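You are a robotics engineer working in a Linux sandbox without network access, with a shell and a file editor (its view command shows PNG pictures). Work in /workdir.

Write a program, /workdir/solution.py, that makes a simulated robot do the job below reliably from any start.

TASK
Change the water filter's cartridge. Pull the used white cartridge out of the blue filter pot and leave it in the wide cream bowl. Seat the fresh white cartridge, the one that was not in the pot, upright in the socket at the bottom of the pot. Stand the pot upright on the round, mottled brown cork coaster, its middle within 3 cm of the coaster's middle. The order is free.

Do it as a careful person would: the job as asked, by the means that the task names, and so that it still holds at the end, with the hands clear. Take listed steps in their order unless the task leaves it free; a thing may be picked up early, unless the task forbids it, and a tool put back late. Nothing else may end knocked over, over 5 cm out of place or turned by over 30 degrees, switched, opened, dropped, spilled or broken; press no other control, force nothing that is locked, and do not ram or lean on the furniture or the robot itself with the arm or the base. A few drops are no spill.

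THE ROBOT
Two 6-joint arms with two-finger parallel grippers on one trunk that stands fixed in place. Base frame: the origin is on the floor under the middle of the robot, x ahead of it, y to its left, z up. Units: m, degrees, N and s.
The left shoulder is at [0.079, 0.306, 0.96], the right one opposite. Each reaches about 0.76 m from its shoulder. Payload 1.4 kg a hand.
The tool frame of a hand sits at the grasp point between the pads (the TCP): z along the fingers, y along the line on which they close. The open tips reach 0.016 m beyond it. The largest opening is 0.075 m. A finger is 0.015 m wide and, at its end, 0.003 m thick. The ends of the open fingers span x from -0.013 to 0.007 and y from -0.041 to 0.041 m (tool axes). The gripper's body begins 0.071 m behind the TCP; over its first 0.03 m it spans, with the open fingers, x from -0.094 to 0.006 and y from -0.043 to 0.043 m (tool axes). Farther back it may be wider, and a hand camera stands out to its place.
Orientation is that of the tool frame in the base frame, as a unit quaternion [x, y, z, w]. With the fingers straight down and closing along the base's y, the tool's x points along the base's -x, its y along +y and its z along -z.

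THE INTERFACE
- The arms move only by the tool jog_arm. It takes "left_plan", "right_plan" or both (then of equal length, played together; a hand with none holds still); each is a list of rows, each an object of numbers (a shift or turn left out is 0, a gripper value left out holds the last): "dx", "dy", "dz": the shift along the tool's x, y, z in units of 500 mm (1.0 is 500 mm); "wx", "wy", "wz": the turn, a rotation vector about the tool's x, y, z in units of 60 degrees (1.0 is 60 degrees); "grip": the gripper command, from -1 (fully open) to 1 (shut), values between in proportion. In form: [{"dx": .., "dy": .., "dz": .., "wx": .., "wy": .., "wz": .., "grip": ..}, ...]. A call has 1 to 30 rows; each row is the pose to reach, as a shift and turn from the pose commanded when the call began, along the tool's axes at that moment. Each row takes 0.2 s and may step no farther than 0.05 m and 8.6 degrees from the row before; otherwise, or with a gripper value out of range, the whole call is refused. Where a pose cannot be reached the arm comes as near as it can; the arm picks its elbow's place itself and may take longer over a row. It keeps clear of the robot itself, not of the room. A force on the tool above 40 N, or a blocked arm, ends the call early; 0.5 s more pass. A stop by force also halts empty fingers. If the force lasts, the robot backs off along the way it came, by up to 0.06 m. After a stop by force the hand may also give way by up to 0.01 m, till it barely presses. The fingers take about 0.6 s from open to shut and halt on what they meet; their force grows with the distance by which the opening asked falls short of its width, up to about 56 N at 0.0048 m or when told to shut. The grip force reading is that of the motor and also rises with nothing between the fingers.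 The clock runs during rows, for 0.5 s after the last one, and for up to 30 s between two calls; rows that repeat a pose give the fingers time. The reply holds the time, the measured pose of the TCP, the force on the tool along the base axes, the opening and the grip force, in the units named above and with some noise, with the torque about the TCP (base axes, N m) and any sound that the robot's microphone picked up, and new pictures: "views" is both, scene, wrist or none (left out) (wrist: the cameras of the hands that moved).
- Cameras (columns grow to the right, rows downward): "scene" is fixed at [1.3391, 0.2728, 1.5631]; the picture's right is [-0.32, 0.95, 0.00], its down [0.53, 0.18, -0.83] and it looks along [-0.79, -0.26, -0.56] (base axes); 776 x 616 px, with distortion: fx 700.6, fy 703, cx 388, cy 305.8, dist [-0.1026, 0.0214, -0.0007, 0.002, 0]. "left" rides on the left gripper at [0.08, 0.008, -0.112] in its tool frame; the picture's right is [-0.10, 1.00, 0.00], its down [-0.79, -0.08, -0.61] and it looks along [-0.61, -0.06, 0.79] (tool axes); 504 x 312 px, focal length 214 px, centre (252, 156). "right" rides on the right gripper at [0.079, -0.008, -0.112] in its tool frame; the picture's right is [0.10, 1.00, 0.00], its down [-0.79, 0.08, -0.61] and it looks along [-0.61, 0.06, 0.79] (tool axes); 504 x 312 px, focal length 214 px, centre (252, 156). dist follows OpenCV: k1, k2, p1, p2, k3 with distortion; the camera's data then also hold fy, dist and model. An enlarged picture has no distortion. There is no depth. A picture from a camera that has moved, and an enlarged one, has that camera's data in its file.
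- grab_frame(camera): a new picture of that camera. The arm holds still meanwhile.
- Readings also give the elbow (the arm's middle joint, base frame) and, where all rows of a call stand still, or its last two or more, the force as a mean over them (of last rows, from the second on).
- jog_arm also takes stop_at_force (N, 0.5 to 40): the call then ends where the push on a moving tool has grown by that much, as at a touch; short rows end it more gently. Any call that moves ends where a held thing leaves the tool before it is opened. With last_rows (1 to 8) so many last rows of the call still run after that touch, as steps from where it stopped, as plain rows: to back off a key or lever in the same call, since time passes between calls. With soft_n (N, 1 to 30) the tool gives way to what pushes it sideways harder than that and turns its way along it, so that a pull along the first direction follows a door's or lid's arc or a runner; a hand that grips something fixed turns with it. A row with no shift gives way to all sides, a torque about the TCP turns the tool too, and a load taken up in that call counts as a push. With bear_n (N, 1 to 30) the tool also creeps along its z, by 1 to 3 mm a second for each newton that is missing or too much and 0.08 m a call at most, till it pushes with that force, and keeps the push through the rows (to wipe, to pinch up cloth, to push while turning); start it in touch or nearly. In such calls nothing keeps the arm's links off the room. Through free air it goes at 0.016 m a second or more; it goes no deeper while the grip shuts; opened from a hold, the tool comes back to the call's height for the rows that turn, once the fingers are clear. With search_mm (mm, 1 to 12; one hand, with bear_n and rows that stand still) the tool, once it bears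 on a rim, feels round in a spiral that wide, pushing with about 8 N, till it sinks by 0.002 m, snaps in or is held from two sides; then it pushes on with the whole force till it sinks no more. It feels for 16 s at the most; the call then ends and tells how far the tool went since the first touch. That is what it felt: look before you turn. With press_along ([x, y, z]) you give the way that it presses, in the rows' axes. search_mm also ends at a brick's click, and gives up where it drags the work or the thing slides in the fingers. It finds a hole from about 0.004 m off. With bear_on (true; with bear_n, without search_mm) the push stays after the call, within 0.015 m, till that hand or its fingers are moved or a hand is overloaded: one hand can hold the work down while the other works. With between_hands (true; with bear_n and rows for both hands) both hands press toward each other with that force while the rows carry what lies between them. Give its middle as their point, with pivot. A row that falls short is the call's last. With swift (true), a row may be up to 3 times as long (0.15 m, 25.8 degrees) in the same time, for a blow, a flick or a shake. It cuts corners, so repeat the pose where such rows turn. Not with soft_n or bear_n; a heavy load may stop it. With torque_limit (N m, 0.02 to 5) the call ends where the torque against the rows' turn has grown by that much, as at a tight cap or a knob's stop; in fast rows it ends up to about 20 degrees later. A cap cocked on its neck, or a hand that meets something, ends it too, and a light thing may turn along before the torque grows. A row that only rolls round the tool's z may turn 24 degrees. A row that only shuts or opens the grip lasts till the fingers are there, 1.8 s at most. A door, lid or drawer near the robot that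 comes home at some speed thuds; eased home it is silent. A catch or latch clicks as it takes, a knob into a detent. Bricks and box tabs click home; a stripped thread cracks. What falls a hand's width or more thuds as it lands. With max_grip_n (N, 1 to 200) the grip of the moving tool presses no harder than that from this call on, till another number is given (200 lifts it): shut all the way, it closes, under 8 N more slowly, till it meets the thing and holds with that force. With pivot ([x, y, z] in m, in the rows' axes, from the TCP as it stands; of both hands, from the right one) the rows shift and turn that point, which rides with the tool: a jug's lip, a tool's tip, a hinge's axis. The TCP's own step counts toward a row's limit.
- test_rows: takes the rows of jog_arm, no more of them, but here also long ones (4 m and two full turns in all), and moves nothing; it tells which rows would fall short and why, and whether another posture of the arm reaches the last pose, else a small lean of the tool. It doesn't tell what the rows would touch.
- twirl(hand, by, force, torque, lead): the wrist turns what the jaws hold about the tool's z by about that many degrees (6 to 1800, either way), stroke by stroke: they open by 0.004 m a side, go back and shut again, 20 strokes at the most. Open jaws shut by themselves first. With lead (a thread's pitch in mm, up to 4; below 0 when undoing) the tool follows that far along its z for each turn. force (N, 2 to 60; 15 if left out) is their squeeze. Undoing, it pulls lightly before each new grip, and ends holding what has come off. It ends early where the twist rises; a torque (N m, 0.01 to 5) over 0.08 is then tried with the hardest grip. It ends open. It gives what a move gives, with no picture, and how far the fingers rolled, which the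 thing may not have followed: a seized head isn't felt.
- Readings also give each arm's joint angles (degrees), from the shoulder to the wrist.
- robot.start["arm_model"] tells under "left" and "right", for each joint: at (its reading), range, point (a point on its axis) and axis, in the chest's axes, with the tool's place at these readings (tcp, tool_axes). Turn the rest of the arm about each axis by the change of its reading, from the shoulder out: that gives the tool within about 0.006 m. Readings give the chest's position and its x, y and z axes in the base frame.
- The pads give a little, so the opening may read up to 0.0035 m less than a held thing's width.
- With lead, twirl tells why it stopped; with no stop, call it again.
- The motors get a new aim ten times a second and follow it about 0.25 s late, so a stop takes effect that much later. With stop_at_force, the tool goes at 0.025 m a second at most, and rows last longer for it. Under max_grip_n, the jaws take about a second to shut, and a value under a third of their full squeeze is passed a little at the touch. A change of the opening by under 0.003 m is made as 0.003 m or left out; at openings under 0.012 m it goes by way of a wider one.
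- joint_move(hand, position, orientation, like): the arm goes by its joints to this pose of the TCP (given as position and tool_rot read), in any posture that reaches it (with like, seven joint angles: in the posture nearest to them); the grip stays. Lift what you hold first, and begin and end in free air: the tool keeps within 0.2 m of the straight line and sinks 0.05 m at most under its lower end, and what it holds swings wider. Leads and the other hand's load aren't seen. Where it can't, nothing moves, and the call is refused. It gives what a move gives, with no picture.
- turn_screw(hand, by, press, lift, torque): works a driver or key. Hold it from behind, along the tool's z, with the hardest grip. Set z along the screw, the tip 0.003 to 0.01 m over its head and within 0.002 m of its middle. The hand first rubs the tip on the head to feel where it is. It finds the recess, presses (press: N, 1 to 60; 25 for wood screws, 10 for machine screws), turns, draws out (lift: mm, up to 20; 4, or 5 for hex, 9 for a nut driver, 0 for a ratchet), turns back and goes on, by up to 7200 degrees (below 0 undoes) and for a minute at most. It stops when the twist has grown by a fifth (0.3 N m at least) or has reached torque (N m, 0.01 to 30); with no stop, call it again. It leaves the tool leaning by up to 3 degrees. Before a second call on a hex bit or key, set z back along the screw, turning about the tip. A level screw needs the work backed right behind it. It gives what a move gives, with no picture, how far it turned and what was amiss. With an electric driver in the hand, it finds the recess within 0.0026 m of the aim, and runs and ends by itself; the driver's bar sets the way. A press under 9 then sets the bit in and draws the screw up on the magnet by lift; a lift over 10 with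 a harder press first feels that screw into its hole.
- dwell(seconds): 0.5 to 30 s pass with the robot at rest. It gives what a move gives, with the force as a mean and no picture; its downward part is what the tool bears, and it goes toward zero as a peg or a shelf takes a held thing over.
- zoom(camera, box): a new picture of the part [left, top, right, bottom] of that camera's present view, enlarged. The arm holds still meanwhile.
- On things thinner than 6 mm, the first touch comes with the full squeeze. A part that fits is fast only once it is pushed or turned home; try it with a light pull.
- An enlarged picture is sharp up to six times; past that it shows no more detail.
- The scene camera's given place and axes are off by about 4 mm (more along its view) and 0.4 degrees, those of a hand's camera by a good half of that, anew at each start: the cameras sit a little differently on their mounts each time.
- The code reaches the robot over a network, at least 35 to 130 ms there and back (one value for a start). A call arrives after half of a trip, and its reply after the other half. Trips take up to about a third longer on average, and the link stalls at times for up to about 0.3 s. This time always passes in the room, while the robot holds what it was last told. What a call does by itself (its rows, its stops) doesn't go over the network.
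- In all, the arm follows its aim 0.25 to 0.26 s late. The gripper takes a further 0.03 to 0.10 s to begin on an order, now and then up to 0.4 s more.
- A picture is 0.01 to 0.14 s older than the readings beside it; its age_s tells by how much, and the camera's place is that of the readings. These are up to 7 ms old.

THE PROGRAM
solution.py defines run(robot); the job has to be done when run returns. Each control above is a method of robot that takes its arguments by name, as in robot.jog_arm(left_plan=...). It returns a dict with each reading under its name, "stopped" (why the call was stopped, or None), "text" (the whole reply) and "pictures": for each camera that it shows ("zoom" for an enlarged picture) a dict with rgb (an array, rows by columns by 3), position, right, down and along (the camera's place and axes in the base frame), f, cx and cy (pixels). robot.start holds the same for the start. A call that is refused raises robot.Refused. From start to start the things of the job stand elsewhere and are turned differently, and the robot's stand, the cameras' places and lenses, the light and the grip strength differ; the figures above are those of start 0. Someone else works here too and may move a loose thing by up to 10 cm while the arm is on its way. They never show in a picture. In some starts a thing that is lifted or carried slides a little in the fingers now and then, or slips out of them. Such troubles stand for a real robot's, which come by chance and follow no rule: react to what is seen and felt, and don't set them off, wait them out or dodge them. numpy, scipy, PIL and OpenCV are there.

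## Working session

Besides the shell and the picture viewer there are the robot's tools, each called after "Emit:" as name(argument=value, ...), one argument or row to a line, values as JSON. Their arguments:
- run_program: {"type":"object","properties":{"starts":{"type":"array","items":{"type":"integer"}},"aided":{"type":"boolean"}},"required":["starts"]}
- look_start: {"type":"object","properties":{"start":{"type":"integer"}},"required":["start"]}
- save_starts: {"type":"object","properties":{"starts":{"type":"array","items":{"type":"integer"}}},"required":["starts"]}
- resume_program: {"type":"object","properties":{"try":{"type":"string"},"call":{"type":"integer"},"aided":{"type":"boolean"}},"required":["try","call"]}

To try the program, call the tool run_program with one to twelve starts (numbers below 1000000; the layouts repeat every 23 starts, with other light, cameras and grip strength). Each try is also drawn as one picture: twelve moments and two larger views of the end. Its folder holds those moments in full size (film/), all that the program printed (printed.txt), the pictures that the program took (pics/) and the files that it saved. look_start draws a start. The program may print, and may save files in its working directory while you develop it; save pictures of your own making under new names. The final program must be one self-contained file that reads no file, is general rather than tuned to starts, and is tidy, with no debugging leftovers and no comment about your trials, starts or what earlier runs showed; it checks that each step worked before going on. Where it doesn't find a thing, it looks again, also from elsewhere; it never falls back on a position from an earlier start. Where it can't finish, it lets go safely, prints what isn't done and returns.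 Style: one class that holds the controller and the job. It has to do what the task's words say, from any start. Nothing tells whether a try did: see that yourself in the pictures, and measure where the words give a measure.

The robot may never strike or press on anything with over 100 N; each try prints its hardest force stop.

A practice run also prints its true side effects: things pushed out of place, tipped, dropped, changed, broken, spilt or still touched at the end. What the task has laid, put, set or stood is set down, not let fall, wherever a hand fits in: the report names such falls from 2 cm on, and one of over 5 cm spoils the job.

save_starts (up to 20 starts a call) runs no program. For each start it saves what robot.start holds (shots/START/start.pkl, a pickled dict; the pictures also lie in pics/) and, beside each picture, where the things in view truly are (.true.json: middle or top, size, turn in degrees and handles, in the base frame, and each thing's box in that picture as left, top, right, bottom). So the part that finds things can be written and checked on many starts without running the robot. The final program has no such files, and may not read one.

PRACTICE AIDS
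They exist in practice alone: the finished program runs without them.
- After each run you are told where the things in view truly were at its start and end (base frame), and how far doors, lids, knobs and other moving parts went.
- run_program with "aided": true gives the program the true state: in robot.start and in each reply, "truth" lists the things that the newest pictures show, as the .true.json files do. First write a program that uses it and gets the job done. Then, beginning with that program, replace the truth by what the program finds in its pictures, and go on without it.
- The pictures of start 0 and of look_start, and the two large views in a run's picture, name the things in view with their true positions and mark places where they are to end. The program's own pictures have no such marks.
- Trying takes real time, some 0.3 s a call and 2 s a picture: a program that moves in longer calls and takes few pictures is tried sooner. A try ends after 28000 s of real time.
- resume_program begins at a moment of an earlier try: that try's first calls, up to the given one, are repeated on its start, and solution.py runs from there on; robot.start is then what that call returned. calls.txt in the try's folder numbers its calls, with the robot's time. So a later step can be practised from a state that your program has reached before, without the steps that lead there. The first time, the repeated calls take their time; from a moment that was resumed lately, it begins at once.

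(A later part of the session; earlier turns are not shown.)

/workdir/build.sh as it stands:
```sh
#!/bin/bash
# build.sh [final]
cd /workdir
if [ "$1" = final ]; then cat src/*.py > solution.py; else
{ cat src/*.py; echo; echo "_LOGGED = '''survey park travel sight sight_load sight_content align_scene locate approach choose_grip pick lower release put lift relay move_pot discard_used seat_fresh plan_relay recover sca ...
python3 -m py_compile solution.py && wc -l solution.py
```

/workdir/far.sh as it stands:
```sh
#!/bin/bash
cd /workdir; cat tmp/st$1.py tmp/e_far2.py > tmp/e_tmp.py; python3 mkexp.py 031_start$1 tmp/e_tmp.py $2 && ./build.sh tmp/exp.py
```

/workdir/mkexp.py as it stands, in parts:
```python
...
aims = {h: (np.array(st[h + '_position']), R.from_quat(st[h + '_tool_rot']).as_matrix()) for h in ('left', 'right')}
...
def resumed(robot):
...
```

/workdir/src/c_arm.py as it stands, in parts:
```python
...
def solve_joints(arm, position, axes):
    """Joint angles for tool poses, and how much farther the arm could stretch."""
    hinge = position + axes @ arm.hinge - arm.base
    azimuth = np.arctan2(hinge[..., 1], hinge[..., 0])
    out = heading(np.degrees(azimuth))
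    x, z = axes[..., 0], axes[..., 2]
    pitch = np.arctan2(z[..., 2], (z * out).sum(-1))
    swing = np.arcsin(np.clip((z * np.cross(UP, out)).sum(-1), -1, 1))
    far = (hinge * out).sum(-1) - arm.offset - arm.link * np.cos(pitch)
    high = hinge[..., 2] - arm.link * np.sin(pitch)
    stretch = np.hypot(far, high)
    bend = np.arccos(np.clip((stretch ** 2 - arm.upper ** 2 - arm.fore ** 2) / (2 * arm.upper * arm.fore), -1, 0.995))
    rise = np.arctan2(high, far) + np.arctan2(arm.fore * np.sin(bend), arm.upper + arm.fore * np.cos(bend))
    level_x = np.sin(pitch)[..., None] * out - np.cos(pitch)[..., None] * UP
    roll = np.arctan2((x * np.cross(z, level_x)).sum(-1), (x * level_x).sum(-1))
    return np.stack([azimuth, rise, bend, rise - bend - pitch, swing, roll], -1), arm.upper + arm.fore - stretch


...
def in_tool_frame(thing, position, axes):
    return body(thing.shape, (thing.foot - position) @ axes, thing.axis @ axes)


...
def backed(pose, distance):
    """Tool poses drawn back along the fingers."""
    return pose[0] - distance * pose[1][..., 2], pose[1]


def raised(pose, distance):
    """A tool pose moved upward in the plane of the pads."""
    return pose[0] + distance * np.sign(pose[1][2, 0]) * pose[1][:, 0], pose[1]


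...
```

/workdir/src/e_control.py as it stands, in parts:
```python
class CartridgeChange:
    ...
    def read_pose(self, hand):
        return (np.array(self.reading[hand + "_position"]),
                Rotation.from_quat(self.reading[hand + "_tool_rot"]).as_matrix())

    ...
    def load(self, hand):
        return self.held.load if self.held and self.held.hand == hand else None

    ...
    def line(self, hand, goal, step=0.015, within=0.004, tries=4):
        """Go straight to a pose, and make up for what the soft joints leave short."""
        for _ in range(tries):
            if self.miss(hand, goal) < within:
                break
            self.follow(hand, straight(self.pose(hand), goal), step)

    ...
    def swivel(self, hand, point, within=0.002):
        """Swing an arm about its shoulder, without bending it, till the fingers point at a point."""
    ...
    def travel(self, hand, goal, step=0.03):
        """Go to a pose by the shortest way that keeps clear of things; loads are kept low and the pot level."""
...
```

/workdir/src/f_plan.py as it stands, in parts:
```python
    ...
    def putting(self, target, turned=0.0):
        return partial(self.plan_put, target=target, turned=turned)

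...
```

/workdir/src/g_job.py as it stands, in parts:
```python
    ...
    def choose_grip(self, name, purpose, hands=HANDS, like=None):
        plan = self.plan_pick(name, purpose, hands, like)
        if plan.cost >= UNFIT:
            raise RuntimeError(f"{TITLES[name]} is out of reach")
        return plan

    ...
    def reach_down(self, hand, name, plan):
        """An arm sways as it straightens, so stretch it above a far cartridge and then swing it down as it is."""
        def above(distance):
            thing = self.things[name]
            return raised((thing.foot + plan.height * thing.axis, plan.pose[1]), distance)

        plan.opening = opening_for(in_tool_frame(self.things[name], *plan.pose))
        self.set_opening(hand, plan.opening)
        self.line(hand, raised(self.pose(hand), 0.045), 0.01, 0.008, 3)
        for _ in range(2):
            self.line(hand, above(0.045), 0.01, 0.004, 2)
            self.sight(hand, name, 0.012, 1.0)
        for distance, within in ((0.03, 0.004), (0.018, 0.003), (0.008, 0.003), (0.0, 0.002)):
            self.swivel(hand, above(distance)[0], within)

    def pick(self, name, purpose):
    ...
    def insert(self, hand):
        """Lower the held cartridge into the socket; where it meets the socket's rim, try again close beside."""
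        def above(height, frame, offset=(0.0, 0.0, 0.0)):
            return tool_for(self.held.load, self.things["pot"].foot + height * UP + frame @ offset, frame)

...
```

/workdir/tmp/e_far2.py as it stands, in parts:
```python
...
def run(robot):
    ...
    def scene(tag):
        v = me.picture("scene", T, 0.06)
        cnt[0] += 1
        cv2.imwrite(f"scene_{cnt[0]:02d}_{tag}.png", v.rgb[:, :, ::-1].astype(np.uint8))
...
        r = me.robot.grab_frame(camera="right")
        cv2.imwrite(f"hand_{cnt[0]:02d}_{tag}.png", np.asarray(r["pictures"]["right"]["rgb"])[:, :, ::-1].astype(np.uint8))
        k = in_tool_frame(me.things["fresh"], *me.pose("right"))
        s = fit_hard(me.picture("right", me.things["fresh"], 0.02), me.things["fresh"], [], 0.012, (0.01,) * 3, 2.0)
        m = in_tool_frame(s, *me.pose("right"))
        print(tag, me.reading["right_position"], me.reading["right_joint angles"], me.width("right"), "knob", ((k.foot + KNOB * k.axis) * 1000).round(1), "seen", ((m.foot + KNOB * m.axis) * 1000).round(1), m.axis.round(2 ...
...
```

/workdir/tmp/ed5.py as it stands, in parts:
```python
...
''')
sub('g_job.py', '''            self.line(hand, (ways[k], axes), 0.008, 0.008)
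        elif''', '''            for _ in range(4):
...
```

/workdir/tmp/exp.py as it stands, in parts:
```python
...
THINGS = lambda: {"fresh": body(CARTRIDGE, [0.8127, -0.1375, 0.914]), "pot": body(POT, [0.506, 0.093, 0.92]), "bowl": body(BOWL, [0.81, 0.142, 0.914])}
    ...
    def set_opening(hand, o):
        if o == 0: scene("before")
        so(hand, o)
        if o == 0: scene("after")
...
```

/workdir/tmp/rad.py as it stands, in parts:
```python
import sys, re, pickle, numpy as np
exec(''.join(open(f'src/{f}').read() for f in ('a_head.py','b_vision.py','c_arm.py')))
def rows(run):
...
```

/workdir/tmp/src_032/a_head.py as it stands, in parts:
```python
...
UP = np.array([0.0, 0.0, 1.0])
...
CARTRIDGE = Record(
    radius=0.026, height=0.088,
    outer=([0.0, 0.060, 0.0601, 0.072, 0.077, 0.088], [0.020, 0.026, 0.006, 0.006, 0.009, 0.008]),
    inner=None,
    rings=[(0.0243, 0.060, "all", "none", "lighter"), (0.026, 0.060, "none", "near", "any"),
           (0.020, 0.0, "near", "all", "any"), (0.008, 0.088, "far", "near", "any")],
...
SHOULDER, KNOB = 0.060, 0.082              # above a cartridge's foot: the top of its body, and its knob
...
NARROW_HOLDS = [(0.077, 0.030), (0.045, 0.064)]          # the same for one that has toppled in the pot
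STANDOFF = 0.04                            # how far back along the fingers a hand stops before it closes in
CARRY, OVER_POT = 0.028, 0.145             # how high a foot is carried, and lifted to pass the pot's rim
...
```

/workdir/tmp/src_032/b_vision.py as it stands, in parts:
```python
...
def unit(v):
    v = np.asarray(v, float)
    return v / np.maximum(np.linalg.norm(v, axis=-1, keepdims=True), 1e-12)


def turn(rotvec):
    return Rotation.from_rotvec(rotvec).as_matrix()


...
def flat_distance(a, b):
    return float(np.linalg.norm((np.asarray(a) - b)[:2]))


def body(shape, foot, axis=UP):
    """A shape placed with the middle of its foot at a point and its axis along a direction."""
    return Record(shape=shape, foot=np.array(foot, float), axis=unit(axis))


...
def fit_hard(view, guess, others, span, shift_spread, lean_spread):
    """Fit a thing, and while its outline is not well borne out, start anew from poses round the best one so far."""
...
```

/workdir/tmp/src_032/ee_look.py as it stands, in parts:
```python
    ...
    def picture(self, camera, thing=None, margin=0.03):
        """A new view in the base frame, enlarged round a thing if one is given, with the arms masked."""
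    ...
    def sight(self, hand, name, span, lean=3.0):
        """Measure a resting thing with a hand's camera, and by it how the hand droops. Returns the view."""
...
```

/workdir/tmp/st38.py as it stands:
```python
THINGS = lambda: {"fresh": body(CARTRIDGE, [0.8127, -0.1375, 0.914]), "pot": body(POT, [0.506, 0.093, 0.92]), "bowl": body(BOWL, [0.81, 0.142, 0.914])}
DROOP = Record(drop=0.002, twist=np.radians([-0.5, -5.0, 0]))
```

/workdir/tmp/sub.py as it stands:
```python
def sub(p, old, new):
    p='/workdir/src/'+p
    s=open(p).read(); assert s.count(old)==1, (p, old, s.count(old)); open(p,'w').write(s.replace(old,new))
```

Emit:
resume_program(
  try="031_start38",
  call=101,
  aided=true,
)

```text
start 38: the program ran to its end; ended at 207 s after 36 calls; force stops 0; side effects: none; picture: runs/035_start38/film.png
truly, at the start (base frame, m): filter cartridge middle [0.531, -0.1, 0.978], turned -90.0 degrees; stoneware fruit bowl middle [0.807, 0.139, 0.948], turned -12.0 degrees; filter cartridge middle [0.808, -0.14, 0.958], turned 119.0 degrees; water filter pot middle [0.531, -0.1, 0.976], turned -90.0 degrees; cork coaster middle [0.502, 0.089, 0.917], turned -86.0 degrees
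truly, at the end (base frame, m): filter cartridge middle [0.764, 0.153, 0.964], turned -42.0 degrees; stoneware fruit bowl middle [0.807, 0.139, 0.948], turned -12.0 degrees; filter cartridge middle [0.809, -0.14, 0.958], turned 118.0 degrees; water filter pot middle [0.502, 0.094, 0.982], turned -67.0 degrees; island top drawer middle [0.883, -0.064, 0.783], slid to 0.0 (shut 0.0, open 0.44)
truly, parts that move: island top drawer slides from 0 (shut) to 440 (open) mm: 0 at the start, 0 to 0 on the way, 0 at the end
before [0.815, -0.1434, 0.9836] [12.4, 78.9, 0.0, 20.6, -5.8, 82.1, -46.5] 0.0303 knob [-0.7 -1.2 21.3] seen [-0.1 -1.4 20.5] [-0.68 -0.74 -0.01] 0.85 137 [([0.808, -0.14, 0.958], 0)]
after [0.8154, -0.1434, 0.9843] [12.4, 78.5, 0.0, 21.5, -6.7, 82.1, -46.5] 0.0 knob [-0.2 -0.5 20.9] seen [ 1.4 -1.7 21.6] [-0.67 -0.74  0.03] 0.79 128 [([0.811, -0.14, 0.959], 3)]
^^^^^^^^^^^^^^^^^^^^^^^^^^^^^^^^^^^^^^^^^
  File "solution.py", line 1853, in g
    r = f(self, *a, **k)
  File "solution.py", line 1523, in pick
    raise RuntimeError(f"the fingers shut to {width:.3f} m, not on {TITLES[name]}")
RuntimeError: the fingers shut to 0.000 m, not on the fresh cartridge
```

```bash
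cd /workdir; grep "#\|sight view\|choose_grip {" runs/035_start38/log.txt | sed 's/^ *//; s/jog_arm //; s/cpu=.*//; s/  */ /g' | cut -c1-150; python3 - <<'EOF'
s = open('tmp/e_far2.py').read()
s = s.replace('''        r = me.robot.grab_frame(camera="right")
''', '''        if tag == "before":
            w = me.robot.grab_frame(camera="scene")["pictures"]["scene"]
            _pickle.dump((w, {a: b for a, b in me.reading.items() if a != "pictures"}), open("whole.pkl", "wb"))
        r = me.robot.grab_frame(camera="right")
''')
open('tmp/e_far2.py', 'w').write(s)
EOF
./far.sh 38 101
```

```text
< choose_grip {cost=3.8811, hand=right, pose=([ 0.8095 -0.1389 0.996 ] z=[0.9216 0.3882 0. ]), height=0.0820, opening=0.0400} 
#1 right n=18 t=146.0 p=[0.6411, -0.2094, 1.1101] F=[-6.0, -2.4, -3.6] w=0.0402 g=0.0 
< sight view drop=-0.9 twist=[-0.1661 -6.2006 0. ] thing=<[ 0.8172 -0.1323 0.914 ] [0. 0. 1.]> 
< choose_grip {cost=5.7635, hand=right, pose=([ 0.8111 -0.1349 0.9957] z=[0.9186 0.3928 0.0436]), height=0.0820, opening=0.0400} 
#3 right n=13 t=149.8 p=[0.7719, -0.1535, 0.9956] F=[-7.6, -1.4, 0.3] w=0.0402 g=0.2 
< sight view drop=-13.5 twist=[-0.4773 -4.4826 0. ] thing=<[ 0.8218 -0.1359 0.914 ] [0. 0. 1.]> 
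< choose_grip {cost=5.6718, hand=right, pose=([ 0.816 -0.1384 0.9957] z=[0.9209 0.3874 0.0436]), height=0.0820, opening=0.0400} 
#5 right n=3 t=151.7 p=[0.7727, -0.1525, 0.996] F=[-4.5, -1.5, 1.3] w=0.0303 g=0.0 
#6 right n=8 t=153.9 p=[0.7614, -0.1214, 1.0074] F=[-0.2, -0.1, -2.6] w=0.0303 g=0.0 
#7 right n=3 t=155.1 p=[0.7605, -0.1212, 1.0244] F=[0.3, -0.3, -2.4] w=0.0303 g=0.0 
#8 right n=17 t=159.1 p=[0.805, -0.106, 1.0068] F=[10.5, 3.6, -1.2] w=0.0303 g=0.2 
#9 right n=7 t=161.1 p=[0.8038, -0.1059, 1.0259] F=[3.8, 0.4, -1.4] w=0.0303 g=0.1 
< sight view drop=-11.1 twist=[-0.7053 -4.0005 0. ] thing=<[ 0.8311 -0.1349 0.914 ] [0. 0. 1.]> 
#11 right n=8 t=163.8 p=[0.8053, -0.1068, 1.0176] F=[1.2, 0.9, -0.7] w=0.0303 g=0.1 
#12 right n=8 t=166.0 p=[0.8055, -0.1075, 1.019] F=[-0.4, 0.0, 0.0] w=0.0303 g=0.2 
< sight view drop=-11.0 twist=[-0.9028 -4.0289 0. ] thing=<[ 0.8351 -0.1363 0.914 ] [0. 0. 1.]> 
#14 right n=13 t=169.4 p=[0.8084, -0.1199, 1.0001] F=[-9.6, -2.4, -0.6] w=0.0303 g=0.1 
#15 right n=8 t=171.6 p=[0.8101, -0.122, 1.0148] F=[1.5, 1.6, 1.3] w=0.0303 g=0.1 
#16 right n=11 t=174.4 p=[0.8089, -0.123, 0.9982] F=[-9.5, -2.7, -0.4] w=0.0303 g=0.1 
#17 right n=8 t=176.7 p=[0.8102, -0.1231, 0.9953] F=[4.2, 1.9, -0.2] w=0.0303 g=0.2 
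#18 right n=8 t=178.9 p=[0.8094, -0.1231, 1.0009] F=[6.0, 1.7, -0.4] w=0.0303 g=0.0 
#19 right n=8 t=181.1 p=[0.8117, -0.1304, 1.0039] F=[4.0, 1.3, 0.4] w=0.0303 g=0.0 
#20 right n=8 t=183.3 p=[0.8115, -0.1319, 0.9988] F=[-6.4, -1.2, -0.3] w=0.0303 g=0.1 
#21 right n=11 t=186.2 p=[0.8139, -0.1365, 0.9889] F=[4.9, 1.2, 0.5] w=0.0303 g=0.1 
#22 right n=8 t=188.4 p=[0.8161, -0.1448, 0.9892] F=[1.7, -0.1, 0.2] w=0.0303 g=0.0 
#23 right n=7 t=190.4 p=[0.816, -0.1445, 0.9868] F=[1.7, 1.3, 0.4] w=0.0303 g=0.1 
#24 right n=7 t=192.4 p=[0.8159, -0.144, 0.9793] F=[-0.8, -0.8, 0.5] w=0.0303 g=0.1 
#25 right n=8 t=194.6 p=[0.8153, -0.1432, 0.9806] F=[-1.5, 0.1, -0.3] w=0.0303 g=0.1 
#26 right n=7 t=196.7 p=[0.815, -0.1434, 0.9836] F=[1.9, 1.1, -0.7] w=0.0303 g=0.0 
#30 right n=3 t=198.8 p=[0.8154, -0.1434, 0.9843] F=[0.0, 0.7, -0.9] w=0.0 g=40.1 
#34 right n=3 t=200.8 p=[0.8154, -0.1431, 0.9883] F=[2.3, 1.0, -0.6] w=0.03 g=0.1 
#35 right n=14 t=204.2 p=[0.8104, -0.1267, 1.0042] F=[0.9, 0.2, 0.5] w=0.03 g=0.1 
#36 right n=12 t=207.3 p=[0.7571, -0.1382, 1.0374] F=[-4.1, -0.9, 0.8] w=0.03 g=0.0 
1946 solution.py
```

Emit:
resume_program(
  try="031_start38",
  call=101,
  aided=true,
)

```text
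start 38: the program ran to its end; ended at 160 s after 9 calls; force stops 0; side effects: none; picture: runs/036_start38/film.png
truly, at the start (base frame, m): filter cartridge middle [0.531, -0.1, 0.978], turned -90.0 degrees; stoneware fruit bowl middle [0.807, 0.139, 0.948], turned -12.0 degrees; filter cartridge middle [0.808, -0.14, 0.958], turned 119.0 degrees; water filter pot middle [0.531, -0.1, 0.976], turned -90.0 degrees; cork coaster middle [0.502, 0.089, 0.917], turned -86.0 degrees
truly, at the end (base frame, m): filter cartridge middle [0.764, 0.153, 0.964], turned -42.0 degrees; stoneware fruit bowl middle [0.807, 0.139, 0.948], turned -12.0 degrees; filter cartridge middle [0.808, -0.14, 0.958], turned 119.0 degrees; water filter pot middle [0.502, 0.094, 0.982], turned -67.0 degrees; island top drawer middle [0.883, -0.064, 0.783], slid to 0.0 (shut 0.0, open 0.44)
truly, parts that move: island top drawer slides from 0 (shut) to 440 (open) mm: 0 at the start, 0 to 0 on the way, 0 at the end
sight(hand, name, 0.012, 1.0)
    ~~~~~~~~~~^^^^^^^^^^^^^^^^^^^^^^^^
  File "solution.py", line 1853, in g
    r = f(self, *a, **k)
  File "solution.py", line 1067, in sight
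    raise RuntimeError(f"{TITLES[name]} is not where it was seen")
RuntimeError: the fresh cartridge is not where it was seen
```

```bash
cd /workdir; grep "#\|sight view\|fit\[" runs/036_start38/log.txt | sed 's/^ *//; s/jog_arm //; s/cpu=.*//; s/  */ /g' | cut -c1-150; python3 - <<'EOF'
import cv2, glob, numpy as np
fs = sorted(glob.glob('runs/036_start38/fit_*.jpg'))[-1:] + sorted(glob.glob('runs/035_start38/fit_*.jpg'))[2:5]
cv2.imwrite('tmp/m.png', np.vstack([np.hstack([cv2.resize(cv2.imread(f), (504, 400)) for f in fs[k:k+2]]) for k in (0, 2)]))
EOF
```

```text
#1 right n=18 t=146.1 p=[0.6406, -0.2076, 1.1113] F=[-3.6, -2.1, -1.6] w=0.0402 g=0.0 
fit[1] used d=[ 0.6423 2.8938 -7.0347] lean=1.2 sup=0.74 n=191
< sight view drop=-1.0 twist=[-0.2909 -6.1848 0. ] thing=<[ 0.8173 -0.1332 0.914 ] [0. 0. 1.]> 
#3 right n=13 t=150.0 p=[0.7723, -0.1537, 0.9955] F=[-7.8, -1.5, 0.2] w=0.0402 g=0.2 
fit[2] used d=[ 7.1603 -2.0278 -10.7197] lean=2.1 sup=0.80 n=137
< sight view drop=-13.8 twist=[-0.7211 -4.0471 0. ] thing=<[ 0.8212 -0.1366 0.914 ] [0. 0. 1.]> 
#5 right n=3 t=151.9 p=[0.7724, -0.1534, 0.9946] F=[-6.3, -1.7, 1.4] w=0.0303 g=0.0 
#6 right n=8 t=154.1 p=[0.7623, -0.1223, 1.0071] F=[3.9, 0.0, -2.5] w=0.0303 g=0.1 
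#7 right n=3 t=155.4 p=[0.7601, -0.122, 1.0229] F=[-1.0, -1.5, -1.3] w=0.0303 g=0.1 
#8 right n=17 t=159.4 p=[0.8055, -0.1063, 1.0138] F=[7.2, 1.9, -1.7] w=0.0303 g=0.1 
fit[3] used d=[-4.4228 -4.5862 -2.0217] lean=0.1 sup=0.53 n=73
```

View /workdir/tmp/m.png

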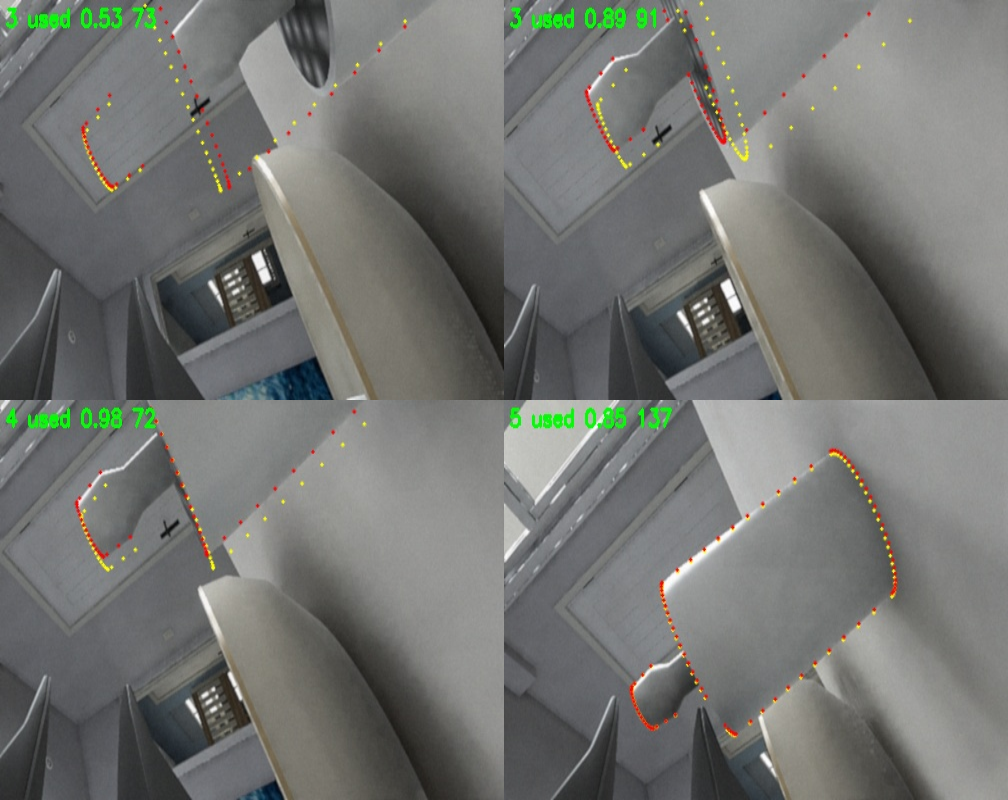

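```bash
cd /workdir; cat > tmp/e_osc.py <<'EOF'
LIMIT = 400
def run(robot):
    me = resumed(robot)
    me.things = THINGS(); me.droop["right"] = Record(drop=-0.0135, twist=np.radians([-0.7, -3.8, 0]))
    hand = "right"; arm = me.arms[hand]
    T = me.things["fresh"] = body(CARTRIDGE, [0.826, -0.138, 0.914])
    plan = me.choose_grip("fresh", me.putting(body(CARTRIDGE, [0.6, -0.12, 0.914])))
    me.set_opening(hand, 0.03)
    pose = raised(plan.pose, 0.025)
    me.travel(hand, backed(pose, 0.05))
    def report(tag):
        zs = []
        for _ in range(6):
            me.reading = me.robot.dwell(seconds=0.5)
            zs.append(me.reading["right_position"][2])
        s = fit_hard(me.picture("right"), T, [], 0.02, (0.02,) * 3, 2.0)
        m = in_tool_frame(s, *me.pose("right"))
        aim = solve_joints(arm, *me.aims[hand]); read = solve_joints(arm, *me.read_pose(hand))
        print(tag, "aim", np.degrees(aim[0][1:5]).round(1), round(aim[1] * 1000, 1), "read", np.degrees(read[0][1:5]).round(1), "z", (np.array(zs) * 1000 - 1000).round(1), "d", round(flat_distance(me.read_pose(hand)[0], arm.base), 4), "knob", ((m.foot + KNOB * m.axis) * 1000).round(1), round(s.support, 2))
    for back in (0.025, 0.012, 0.006, 0.003, 0.0):
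        me.line(hand, backed(pose, back), 0.005, 0.003, 2)
        report(back)
    for pitch in (4, 8):
        p, A = pose
        A = turn(np.radians(pitch) * unit(np.cross(A[:, 2], UP))) @ A
        me.line(hand, (p + 0.004 * UP, A), 0.005, 0.0, 2)
        report(f"pitch {pitch}")
EOF
cat tmp/st38.py tmp/e_osc.py > tmp/e_tmp.py; python3 mkexp.py 031_start38 tmp/e_tmp.py 101 && ./build.sh tmp/exp.py
```

```text
1942 solution.py
```

Emit:
resume_program(
  try="031_start38",
  call=101,
  aided=true,
)

```text
start 38: the program ran to its end; ended at 219 s after 60 calls; force stops 0; side effects: none; picture: runs/037_start38/film.png
truly, at the start (base frame, m): filter cartridge middle [0.531, -0.1, 0.978], turned -90.0 degrees; stoneware fruit bowl middle [0.807, 0.139, 0.948], turned -12.0 degrees; filter cartridge middle [0.808, -0.14, 0.958], turned 119.0 degrees; water filter pot middle [0.531, -0.1, 0.976], turned -90.0 degrees; cork coaster middle [0.502, 0.089, 0.917], turned -86.0 degrees
truly, at the end (base frame, m): filter cartridge middle [0.764, 0.153, 0.964], turned -42.0 degrees; stoneware fruit bowl middle [0.807, 0.139, 0.948], turned -12.0 degrees; filter cartridge middle [0.808, -0.14, 0.958], turned 119.0 degrees; water filter pot middle [0.502, 0.094, 0.982], turned -67.0 degrees; island top drawer middle [0.883, -0.064, 0.783], slid to 0.0 (shut 0.0, open 0.44)
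truly, parts that move: island top drawer slides from 0 (shut) to 440 (open) mm: 0 at the start, 0 to 0 on the way, 0 at the end
0.025 aim [26.6 37.7 -9.4  9.5] 27.7 read [26.6 37.4 -9.6  9.5] z [-3.5 -3.6 -3.7 -3.8 -3.9 -3.9] d 0.7465 knob [24.1 -1.4 28.5] 0.84
0.012 aim [22.2 28.6 -4.7  9.1] 16.0 read [22.5 28.4 -4.8  9.6] z [0.2 0.2 0.2 0.2 0.2 0.2] d 0.7575 knob [25.8  2.  18.2] 0.87
0.006 aim [18.9 22.4 -1.7  8.6] 9.8 read [19.9 23.7 -2.8  8.9] z [-1.5 -1.6 -1.6 -1.6 -1.6 -1.6] d 0.7627 knob [23.6  0.9 14.6] 0.84
0.003 aim [16.1 16.6  1.4  8.8] 5.4 read [16.3 16.2  1.4  8.9] z [-0.4 -0.6 -0.7 -0.8 -0.9 -1. ] d 0.7681 knob [24.8  0.6 10. ] 0.83
0.0 aim [16.1 16.6  1.4  8.8] 5.4 read [16.3 16.3  1.5  8.9] z [-1.1 -1.3 -1.4 -1.7 -1.8 -1.9] d 0.7681 knob [24.1 -0.9 10.9] 0.86
pitch 4 aim [15.2 18.3 -6.   8.6] 6.5 read [15.5 17.9 -5.4  8.9] z [3.5 3.4 3.3 3.2 3.1 3. ] d 0.771 knob [27.9  3.6  6.8] 0.9
pitch 8 aim [ 15.3  22.5 -14.    8.6] 9.9 read [ 15.7  22.3 -14.    8.4] z [2.7 2.7 2.6 2.6 2.5 2.5] d 0.7698 knob [28.8  3.6  6.5] 0.91
```

```bash
cd /workdir; python3 - <<'EOF'
import sys; sys.path.insert(0,'tmp')
from sub import sub
sub('c_arm.py', '''    bend = np.arccos(np.clip((stretch ** 2 - arm.upper ** 2 - arm.fore ** 2) / (2 * arm.upper * arm.fore), -1, 0.995))
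''', '''    cosine = (stretch ** 2 - arm.upper ** 2 - arm.fore ** 2) / (2 * arm.upper * arm.fore)
    bend = np.arccos(np.clip(cosine, -1, np.cos(np.radians(LEAST_BEND))))
''')
sub('a_head.py', '''STANDOFF = 0.04 ''', '''LEAST_BEND = 15.0                          # with a straighter elbow an arm sways, and reaches hardly any farther
STANDOFF = 0.04 ''')
sub('g_job.py', '''        self.line(hand, raised(self.pose(hand), 0.045), 0.01, 0.008, 3)
        for _ in range(2):
            self.line(hand, above(0.045), 0.01, 0.004, 2)
            self.sight(hand, name, 0.012, 1.0)
        for distance, within in ((0.03, 0.004), (0.018, 0.003), (0.008, 0.003), (0.0, 0.002)):
            self.swivel(hand, above(distance)[0], within)
''', '''        self.line(hand, raised(self.pose(hand), 0.04), 0.01, 0.008, 3)
        self.line(hand, above(0.04), 0.01, 0.004, 2)
        self.swivel(hand, above(0.022)[0], 0.004)
        self.sight(hand, name, 0.015, 1.0)
        self.line(hand, above(0.022), 0.005, 0.004, 1)
        for distance in (0.018, 0.009, 0.0):
            self.swivel(hand, above(distance)[0])
''')
EOF
./far.sh 38 101
```

```text
1949 solution.py
```

Emit:
resume_program(
  try="031_start38",
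  call=101,
  aided=true,
)

```text
start 38: the program ran to its end; ended at 190 s after 33 calls; force stops 0; side effects: cartridge is still touched; picture: runs/038_start38/film.png
truly, at the start (base frame, m): filter cartridge middle [0.531, -0.1, 0.978], turned -90.0 degrees; stoneware fruit bowl middle [0.807, 0.139, 0.948], turned -12.0 degrees; filter cartridge middle [0.808, -0.14, 0.958], turned 119.0 degrees; water filter pot middle [0.531, -0.1, 0.976], turned -90.0 degrees; cork coaster middle [0.502, 0.089, 0.917], turned -86.0 degrees
truly, at the end (base frame, m): filter cartridge middle [0.764, 0.153, 0.964], turned -42.0 degrees; stoneware fruit bowl middle [0.807, 0.139, 0.948], turned -12.0 degrees; filter cartridge middle [0.797, -0.151, 0.985], turned 119.0 degrees; water filter pot middle [0.502, 0.094, 0.982], turned -67.0 degrees; island top drawer middle [0.883, -0.064, 0.783], slid to 0.0 (shut 0.0, open 0.44)
truly, parts that move: island top drawer slides from 0 (shut) to 440 (open) mm: 0 at the start, 0 to 0 on the way, 0 at the end
before [0.8157, -0.1464, 0.9835] [11.8, 76.5, 0.0, 27.4, -12.0, 80.5, -46.7] 0.0303 knob [-0.5  1.4 13.8] seen [-0.3  1.  13.6] [-0.67 -0.74  0.02] 0.85 134 [([0.808, -0.14, 0.958], 0)]
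after [0.8157, -0.1461, 0.9842] [11.8, 76.1, 0.0, 28.6, -13.5, 80.5, -46.6] 0.0192 knob [ 0.3  1.8 13.6] seen [ 0.7 -1.4 13.3] [-0.75 -0.66  0.02] 0.9 120 [([0.81, -0.146, 0.96], 7)]
lifted [0.7974, -0.1517, 1.0096] [11.7, 64.9, 0.0, 43.6, -16.0, 80.4, -46.5] 0.0192 knob [18.5 19.5 32.4] seen [13.7 12.7 22.4] [-0.7  -0.71 -0.01] 0.42 127 [([0.797, -0.151, 0.985], 7)]
```

```bash
cd /workdir; ./build.sh; cp -r src tmp/src_039
```

```text
1905 solution.py
```

Emit:
run_program(
  starts=[61,15,27,50],
  aided=true,
)

```text
start 61: the program ran to its end; ended at 878 s after 470 calls; force stops 0; side effects: none; picture: runs/039_start61/film.png
truly, at the start (base frame, m): filter cartridge middle [0.531, -0.1, 0.978], turned -90.0 degrees; stoneware fruit bowl middle [0.807, 0.139, 0.948], turned -12.0 degrees; filter cartridge middle [0.808, -0.14, 0.958], turned 119.0 degrees; water filter pot middle [0.531, -0.1, 0.976], turned -90.0 degrees; cork coaster middle [0.502, 0.089, 0.917], turned -86.0 degrees
truly, at the end (base frame, m): filter cartridge middle [0.773, 0.149, 0.964], turned -107.0 degrees; stoneware fruit bowl middle [0.807, 0.139, 0.948], turned -12.0 degrees; filter cartridge middle [0.818, -0.134, 0.958], turned 110.0 degrees; water filter pot middle [0.509, 0.091, 0.982], turned -96.0 degrees
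truly, parts that move: island top drawer slides from 0 (shut) to 440 (open) mm: 0 at the start, 0 to 0 on the way, 0 at the end
Trouble: the pot slipped out of the fingers.
Trouble: the pot slipped out of the fingers.
Trouble: the used cartridge slipped out of the fingers.
Trouble: the fingers shut to 0.000 m, not on the fresh cartridge.
Trouble: the fingers shut to 0.000 m, not on the fresh cartridge.
Trouble: the fingers shut to 0.000 m, not on the fresh cartridge.
Trouble: the fingers shut to 0.000 m, not on the fresh cartridge.
Trouble: the fingers shut to 0.000 m, not on the fresh cartridge.
Trouble: the fingers shut to 0.000 m, not on the fresh cartridge.
Trouble: the fingers shut to 0.000 m, not on the fresh cartridge.
Trouble: the fingers shut to 0.000 m, not on the fresh cartridge.
Not done: the fresh cartridge is not in the socket.

start 15: the program ran to its end; ended at 278 s after 195 calls; force stops 0; side effects: none; picture: runs/039_start15/film.png
truly, at the start (base frame, m): filter cartridge middle [0.531, -0.1, 0.978], turned -90.0 degrees; stoneware fruit bowl middle [0.807, 0.139, 0.948], turned -12.0 degrees; filter cartridge middle [0.808, -0.14, 0.958], turned 119.0 degrees; water filter pot middle [0.531, -0.1, 0.976], turned -90.0 degrees; cork coaster middle [0.502, 0.089, 0.917], turned -86.0 degrees
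truly, at the end (base frame, m): filter cartridge middle [0.751, 0.147, 0.964], turned -46.0 degrees; stoneware fruit bowl middle [0.807, 0.139, 0.948], turned -12.0 degrees; filter cartridge middle [0.507, 0.091, 0.984], turned 143.0 degrees; water filter pot middle [0.506, 0.092, 0.982], turned -60.0 degrees
truly, parts that move: island top drawer slides from 0 (shut) to 440 (open) mm: 0 at the start, 0 to 0 on the way, 0 at the end
The job is done.

start 27: the program ran to its end; ended at 279 s after 187 calls; force stops 0; side effects: none; picture: runs/039_start27/film.png
truly, at the start (base frame, m): filter cartridge middle [0.651, -0.057, 0.978], turned -45.0 degrees; stoneware fruit bowl middle [0.725, 0.325, 0.948], turned -127.0 degrees; filter cartridge middle [0.754, 0.01, 0.958], turned -97.0 degrees; cartridge seat in the filter pot top [0.651, -0.057, 0.933], turned -45.0 degrees; water filter pot middle [0.651, -0.057, 0.976], turned -45.0 degrees; cork coaster middle [0.427, 0.078, 0.917], turned -103.0 degrees
truly, at the end (base frame, m): filter cartridge middle [0.697, 0.32, 0.964], turned -6.0 degrees; stoneware fruit bowl middle [0.725, 0.325, 0.948], turned -127.0 degrees; filter cartridge middle [0.432, 0.079, 0.984], turned -118.0 degrees; water filter pot middle [0.43, 0.079, 0.982], turned -42.0 degrees
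truly, parts that move: island top drawer slides from 0 (shut) to 440 (open) mm: 0 at the start, 0 to 0 on the way, 0 at the end
The job is done.

start 50: the program ran to its end; ended at 280 s after 195 calls; force stops 0; side effects: none; picture: runs/039_start50/film.png
truly, at the start (base frame, m): filter cartridge middle [0.651, -0.057, 0.978], turned -45.0 degrees; stoneware fruit bowl middle [0.725, 0.325, 0.948], turned -127.0 degrees; filter cartridge middle [0.754, 0.01, 0.958], turned -97.0 degrees; water filter pot middle [0.651, -0.057, 0.976], turned -45.0 degrees; cork coaster middle [0.427, 0.078, 0.917], turned -103.0 degrees
truly, at the end (base frame, m): filter cartridge middle [0.681, 0.315, 0.964], turned -6.0 degrees; stoneware fruit bowl middle [0.725, 0.325, 0.948], turned -127.0 degrees; filter cartridge middle [0.429, 0.078, 0.984], turned -106.0 degrees; water filter pot middle [0.428, 0.078, 0.982], turned -42.0 degrees
Trouble: the fresh cartridge slipped out of the fingers.
The job is done.
```

```bash
cd /workdir; for s in 61 15; do echo == $s; n=$(grep -n "> pick fresh" runs/039_start$s/log.txt | head -1 | cut -d: -f1); sed -n "$n,$((n+45))p" runs/039_start$s/log.txt | grep "#\|sight view\|choose_grip {\|! pick\|< pick" | sed 's/^ *//; s/jog_arm //; s/cpu=.*//; s/  */ /g' | cut -c1-140; done; python3 - <<'EOF'
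import pickle, numpy as np
for s in (61, 15):
    st, calls = pickle.load(open(f'/workdir/runs/039_start{s}/calls.pkl','rb'))
    for i,(n,k,r) in enumerate(calls):
        if n == 'jog_arm' and 'right_plan' in k and k['right_plan'][0].get('grip') == 1 and r['right_position'][0] > 0.8:
            b = calls[i-1][2]
            t = lambda r: [(x['centre'], x.get('tilt')) for x in r.get('truth') or [] if x.get('name')=='filter cartridge' and 'centre' in x and x['centre'][1] < -0.05]
            print(s, i+1, b['right_position'], b['right_joint angles'], t(b), '->', r['right_position'], r['right_width'], t(r))
EOF
```

```text
== 61
< choose_grip {cost=3.1484, hand=right, pose=([ 0.8106 -0.1415 0.996 ] z=[0.9233 0.3841 0. ]), height=0.0820, opening=0.0400} 
#166 right n=3 t=244.9 p=[0.1305, -0.5597, 1.1189] F=[-0.2, -0.9, -0.7] w=0.0402 g=0.1 
#167 right n=26 t=251.0 p=[0.6994, -0.1889, 1.1] F=[-13.0, -2.0, -6.0] w=0.0402 g=0.1 
< sight view drop=-13.5 twist=[-0.58 -4.7274 0. ] thing=<[ 0.8219 -0.1359 0.914 ] [0. 0. 1.]> 
< choose_grip {cost=6.2366, hand=right, pose=([ 0.8157 -0.1385 0.9957] z=[0.9208 0.3875 0.0436]), height=0.0820, opening=0.0400} 
#169 right n=11 t=254.2 p=[0.7787, -0.1557, 0.9856] F=[-11.2, -3.3, 1.4] w=0.0402 g=0.0 
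< sight view drop=-16.0 twist=[-0.37 -3.8293 0. ] thing=<[ 0.8243 -0.1388 0.914 ] [0. 0. 1.]> 
< choose_grip {cost=6.1109, hand=right, pose=([ 0.8177 -0.1415 0.9957] z=[0.9225 0.3836 0.0436]), height=0.0820, opening=0.0400} 
#171 right n=3 t=256.6 p=[0.779, -0.1555, 0.9861] F=[-6.2, -2.0, 0.9] w=0.03 g=0.0 
#172 right n=8 t=258.8 p=[0.7693, -0.1278, 0.9984] F=[4.4, -0.2, -1.2] w=0.03 g=0.1 
#173 right n=3 t=260.0 p=[0.7666, -0.1281, 1.0122] F=[4.3, 0.5, -1.4] w=0.03 g=0.1 
#174 right n=16 t=263.8 p=[0.8049, -0.1142, 1.0173] F=[7.3, 1.7, 0.0] w=0.03 g=0.1 
#175 right n=8 t=266.0 p=[0.8055, -0.1134, 1.0114] F=[-2.3, -1.3, 0.9] w=0.03 g=0.1 
#176 right n=13 t=269.2 p=[0.8085, -0.1208, 0.9999] F=[-0.3, 0.0, 1.4] w=0.03 g=0.0 
#177 right n=8 t=271.4 p=[0.8104, -0.1276, 0.99] F=[-0.7, 0.6, 0.5] w=0.03 g=0.1 
#178 right n=7 t=273.4 p=[0.8097, -0.1277, 0.9853] F=[-5.0, -1.1, -1.3] w=0.03 g=0.1 
#179 right n=8 t=275.6 p=[0.8093, -0.1274, 0.987] F=[-1.5, 0.8, -1.5] w=0.03 g=0.0 
#180 right n=8 t=277.8 p=[0.8098, -0.1277, 0.9931] F=[4.5, 0.6, -1.2] w=0.03 g=0.1 
< sight view drop=-14.0 twist=[-0.404 -3.7128 0. ] thing=<[ 0.832 -0.1412 0.914 ] [0. 0. 1.]> 
#182 right n=12 t=281.2 p=[0.8108, -0.129, 0.9962] F=[-0.7, 0.8, -1.3] w=0.03 g=0.0 
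#183 right n=8 t=283.4 p=[0.8122, -0.1335, 0.9974] F=[-0.8, -0.5, 0.3] w=0.03 g=0.1 
#184 right n=7 t=285.4 p=[0.8116, -0.1343, 0.9981] F=[-4.3, -0.9, 0.2] w=0.03 g=0.1 
#185 right n=7 t=287.4 p=[0.8127, -0.1361, 0.9991] F=[-2.7, 0.7, 0.8] w=0.03 g=0.1 
#186 right n=8 t=289.6 p=[0.8126, -0.1361, 0.9922] F=[-6.8, -1.6, 0.0] w=0.03 g=0.1 
#187 right n=8 t=291.8 p=[0.8139, -0.1382, 0.9891] F=[4.1, 1.4, 1.7] w=0.03 g=0.1 
#188 right n=7 t=293.8 p=[0.8154, -0.142, 0.9866] F=[2.0, 0.7, 1.4] w=0.03 g=0.1 
#189 right n=8 t=296.0 p=[0.8157, -0.1463, 0.9842] F=[-3.7, 0.2, 0.6] w=0.03 g=0.0 
#190 right n=7 t=298.0 p=[0.8159, -0.1475, 0.9825] F=[-3.4, -0.2, 1.4] w=0.03 g=0.0 
#191 right n=3 t=299.4 p=[0.8179, -0.1487, 0.9895] F=[0.6, -0.2, 0.8] w=0.0 g=44.8 
#192 right n=3 t=300.9 p=[0.8175, -0.1488, 0.9868] F=[-2.9, -0.6, 1.0] w=0.03 g=0.0 
#193 right n=14 t=304.3 p=[0.8116, -0.1318, 0.9829] F=[0.2, -0.8, -1.2] w=0.03 g=0.1 
#194 right n=13 t=307.5 p=[0.8098, -0.1279, 1.0025] F=[3.2, 1.5, -2.2] w=0.03 g=0.0 
== 15
< choose_grip {cost=3.0890, hand=right, pose=([ 0.81 -0.141 0.996] z=[0.9229 0.385 0. ]), height=0.0820, opening=0.0400} 
#100 right n=19 t=139.5 p=[0.6973, -0.1883, 1.0951] F=[-8.0, -1.8, -1.9] w=0.0403 g=0.0 
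< sight view drop=-14.6 twist=[-0.9251 -4.528 0. ] thing=<[ 0.8201 -0.1393 0.914 ] [0. 0. 1.]> 
< choose_grip {cost=4.6737, hand=right, pose=([ 0.8164 -0.1409 0.9958] z=[0.9223 0.3841 0.0436]), height=0.0820, opening=0.0400} 
#102 right n=11 t=142.5 p=[0.7783, -0.1581, 0.9847] F=[0.6, 0.1, 0.7] w=0.0403 g=0.0 
< sight view drop=-16.9 twist=[-0.5728 -3.7326 0. ] thing=<[ 0.8231 -0.1414 0.914 ] [0. 0. 1.]> 
< choose_grip {cost=5.2251, hand=right, pose=([ 0.8181 -0.1435 0.9958] z=[0.9236 0.3809 0.0436]), height=0.0820, opening=0.0400} 
#104 right n=3 t=144.3 p=[0.7781, -0.1577, 0.9859] F=[-4.7, -2.2, 1.6] w=0.0302 g=0.2 
#105 right n=8 t=146.4 p=[0.7691, -0.1299, 0.9963] F=[6.4, 1.6, -1.2] w=0.0302 g=0.1 
#106 right n=3 t=147.6 p=[0.7656, -0.1296, 1.0139] F=[5.6, 0.2, -1.1] w=0.0302 g=0.0 
#107 right n=16 t=151.3 p=[0.8038, -0.1166, 1.0237] F=[4.1, 0.4, 1.0] w=0.0302 g=0.1 
#108 right n=8 t=153.5 p=[0.8064, -0.1156, 1.0049] F=[0.5, -0.9, 1.9] w=0.0302 g=0.0 
#109 right n=12 t=156.4 p=[0.8087, -0.1241, 0.9958] F=[-1.0, -0.1, 1.2] w=0.0302 g=0.2 
#110 right n=8 t=158.6 p=[0.8091, -0.1295, 0.9905] F=[-4.1, -0.7, 1.5] w=0.0302 g=0.1 
< sight view drop=-16.7 twist=[-0.2287 -3.8974 0. ] thing=<[ 0.8292 -0.1452 0.914 ] [0. 0. 1.]> 
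#112 right n=11 t=161.6 p=[0.8125, -0.1345, 0.9894] F=[-1.9, 0.1, 1.2] w=0.0302 g=0.0 
#113 right n=7 t=163.6 p=[0.8131, -0.1362, 0.9889] F=[0.5, 0.9, 1.1] w=0.0302 g=0.1 
#114 right n=7 t=165.5 p=[0.8127, -0.1372, 0.9888] F=[-0.8, 0.1, 0.4] w=0.0302 g=0.1 
#115 right n=7 t=167.4 p=[0.8132, -0.1374, 0.9885] F=[0.9, 0.7, 0.5] w=0.0302 g=0.0 
#116 right n=7 t=169.4 p=[0.8136, -0.1374, 0.9894] F=[0.5, 0.2, 0.1] w=0.0302 g=0.2 
#117 right n=8 t=171.5 p=[0.814, -0.142, 0.9856] F=[-4.2, -0.7, 0.4] w=0.0302 g=0.1 
#118 right n=7 t=173.5 p=[0.8145, -0.1453, 0.9862] F=[-3.8, -0.5, -0.3] w=0.0302 g=0.0 
#119 right n=8 t=175.6 p=[0.8157, -0.1483, 0.9853] F=[0.2, 1.1, 0.8] w=0.0302 g=0.1 
#120 right n=8 t=177.8 p=[0.8161, -0.1487, 0.9841] F=[0.4, 1.0, 0.9] w=0.0302 g=0.0 
#121 right n=8 t=179.9 p=[0.8164, -0.1493, 0.978] F=[-3.1, 0.4, 1.4] w=0.0302 g=0.0 
#122 right n=3 t=181.2 p=[0.8172, -0.149, 0.984] F=[0.3, 1.1, 1.1] w=0.0184 g=57.4 
#123 right n=8 t=183.5 p=[0.7978, -0.1541, 0.9939] F=[-6.4, -0.3, -2.4] w=0.0184 g=58.3 
#124 right n=6 t=185.2 p=[0.7969, -0.1552, 0.987] F=[7.0, 2.1, -2.6] w=0.0184 g=57.8 
#125 right n=7 t=187.2 p=[0.7989, -0.1549, 1.0045] F=[2.2, 0.8, -2.2] w=0.0184 g=58.0 
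61 191 [0.8159, -0.1475, 0.9825] [11.7, 76.3, 0.0, 27.9, -12.3, 80.5, -47.0] [([0.808, -0.14, 0.958], 0)] -> [0.8179, -0.1487, 0.9895] 0.0 [([0.814, -0.137, 0.958], 1)]
61 229 [0.8158, -0.1466, 0.9806] [11.8, 76.6, 0.0, 27.7, -12.2, 80.5, -47.0] [([0.817, -0.134, 0.958], 0)] -> [0.8159, -0.1465, 0.9805] 0.0 [([0.817, -0.134, 0.958], 0)]
61 266 [0.8156, -0.146, 0.9801] [11.8, 76.3, 0.0, 28.7, -13.5, 80.5, -47.1] [([0.817, -0.134, 0.958], 0)] -> [0.8162, -0.1457, 0.9832] 0.0 [([0.817, -0.134, 0.958], 0)]
61 299 [0.8155, -0.1461, 0.982] [11.9, 76.6, 0.0, 27.2, -11.7, 80.6, -47.3] [([0.817, -0.134, 0.958], 0)] -> [0.8158, -0.146, 0.9764] 0.0 [([0.817, -0.134, 0.958], 0)]
61 340 [0.8159, -0.1457, 0.9804] [11.8, 76.8, 0.0, 27.3, -12.0, 80.5, -47.1] [([0.818, -0.134, 0.958], 0)] -> [0.8158, -0.1459, 0.9806] 0.0 [([0.818, -0.134, 0.958], 0)]
61 376 [0.8152, -0.1452, 0.9822] [11.9, 76.5, 0.0, 27.6, -12.1, 80.6, -47.1] [([0.818, -0.134, 0.958], 0)] -> [0.8157, -0.1453, 0.982] 0.0 [([0.818, -0.134, 0.958], 0)]
61 410 [0.8157, -0.1437, 0.9801] [12.0, 77.1, 0.0, 26.7, -11.9, 80.7, -47.1] [([0.818, -0.134, 0.958], 0)] -> [0.8158, -0.1439, 0.9801] 0.0 [([0.818, -0.134, 0.958], 0)]
61 456 [0.8159, -0.1471, 0.9815] [11.8, 76.4, 0.0, 28.1, -12.7, 80.5, -47.1] [([0.818, -0.134, 0.958], 0)] -> [0.8161, -0.1475, 0.9815] 0.0 [([0.818, -0.134, 0.958], 0)]
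15 122 [0.8164, -0.1493, 0.978] [11.5, 76.7, 0.0, 28.1, -12.8, 80.2, -47.2] [([0.809, -0.141, 0.958], 0)] -> [0.8172, -0.149, 0.984] 0.0184 [([0.815, -0.156, 0.962], 20)]
```

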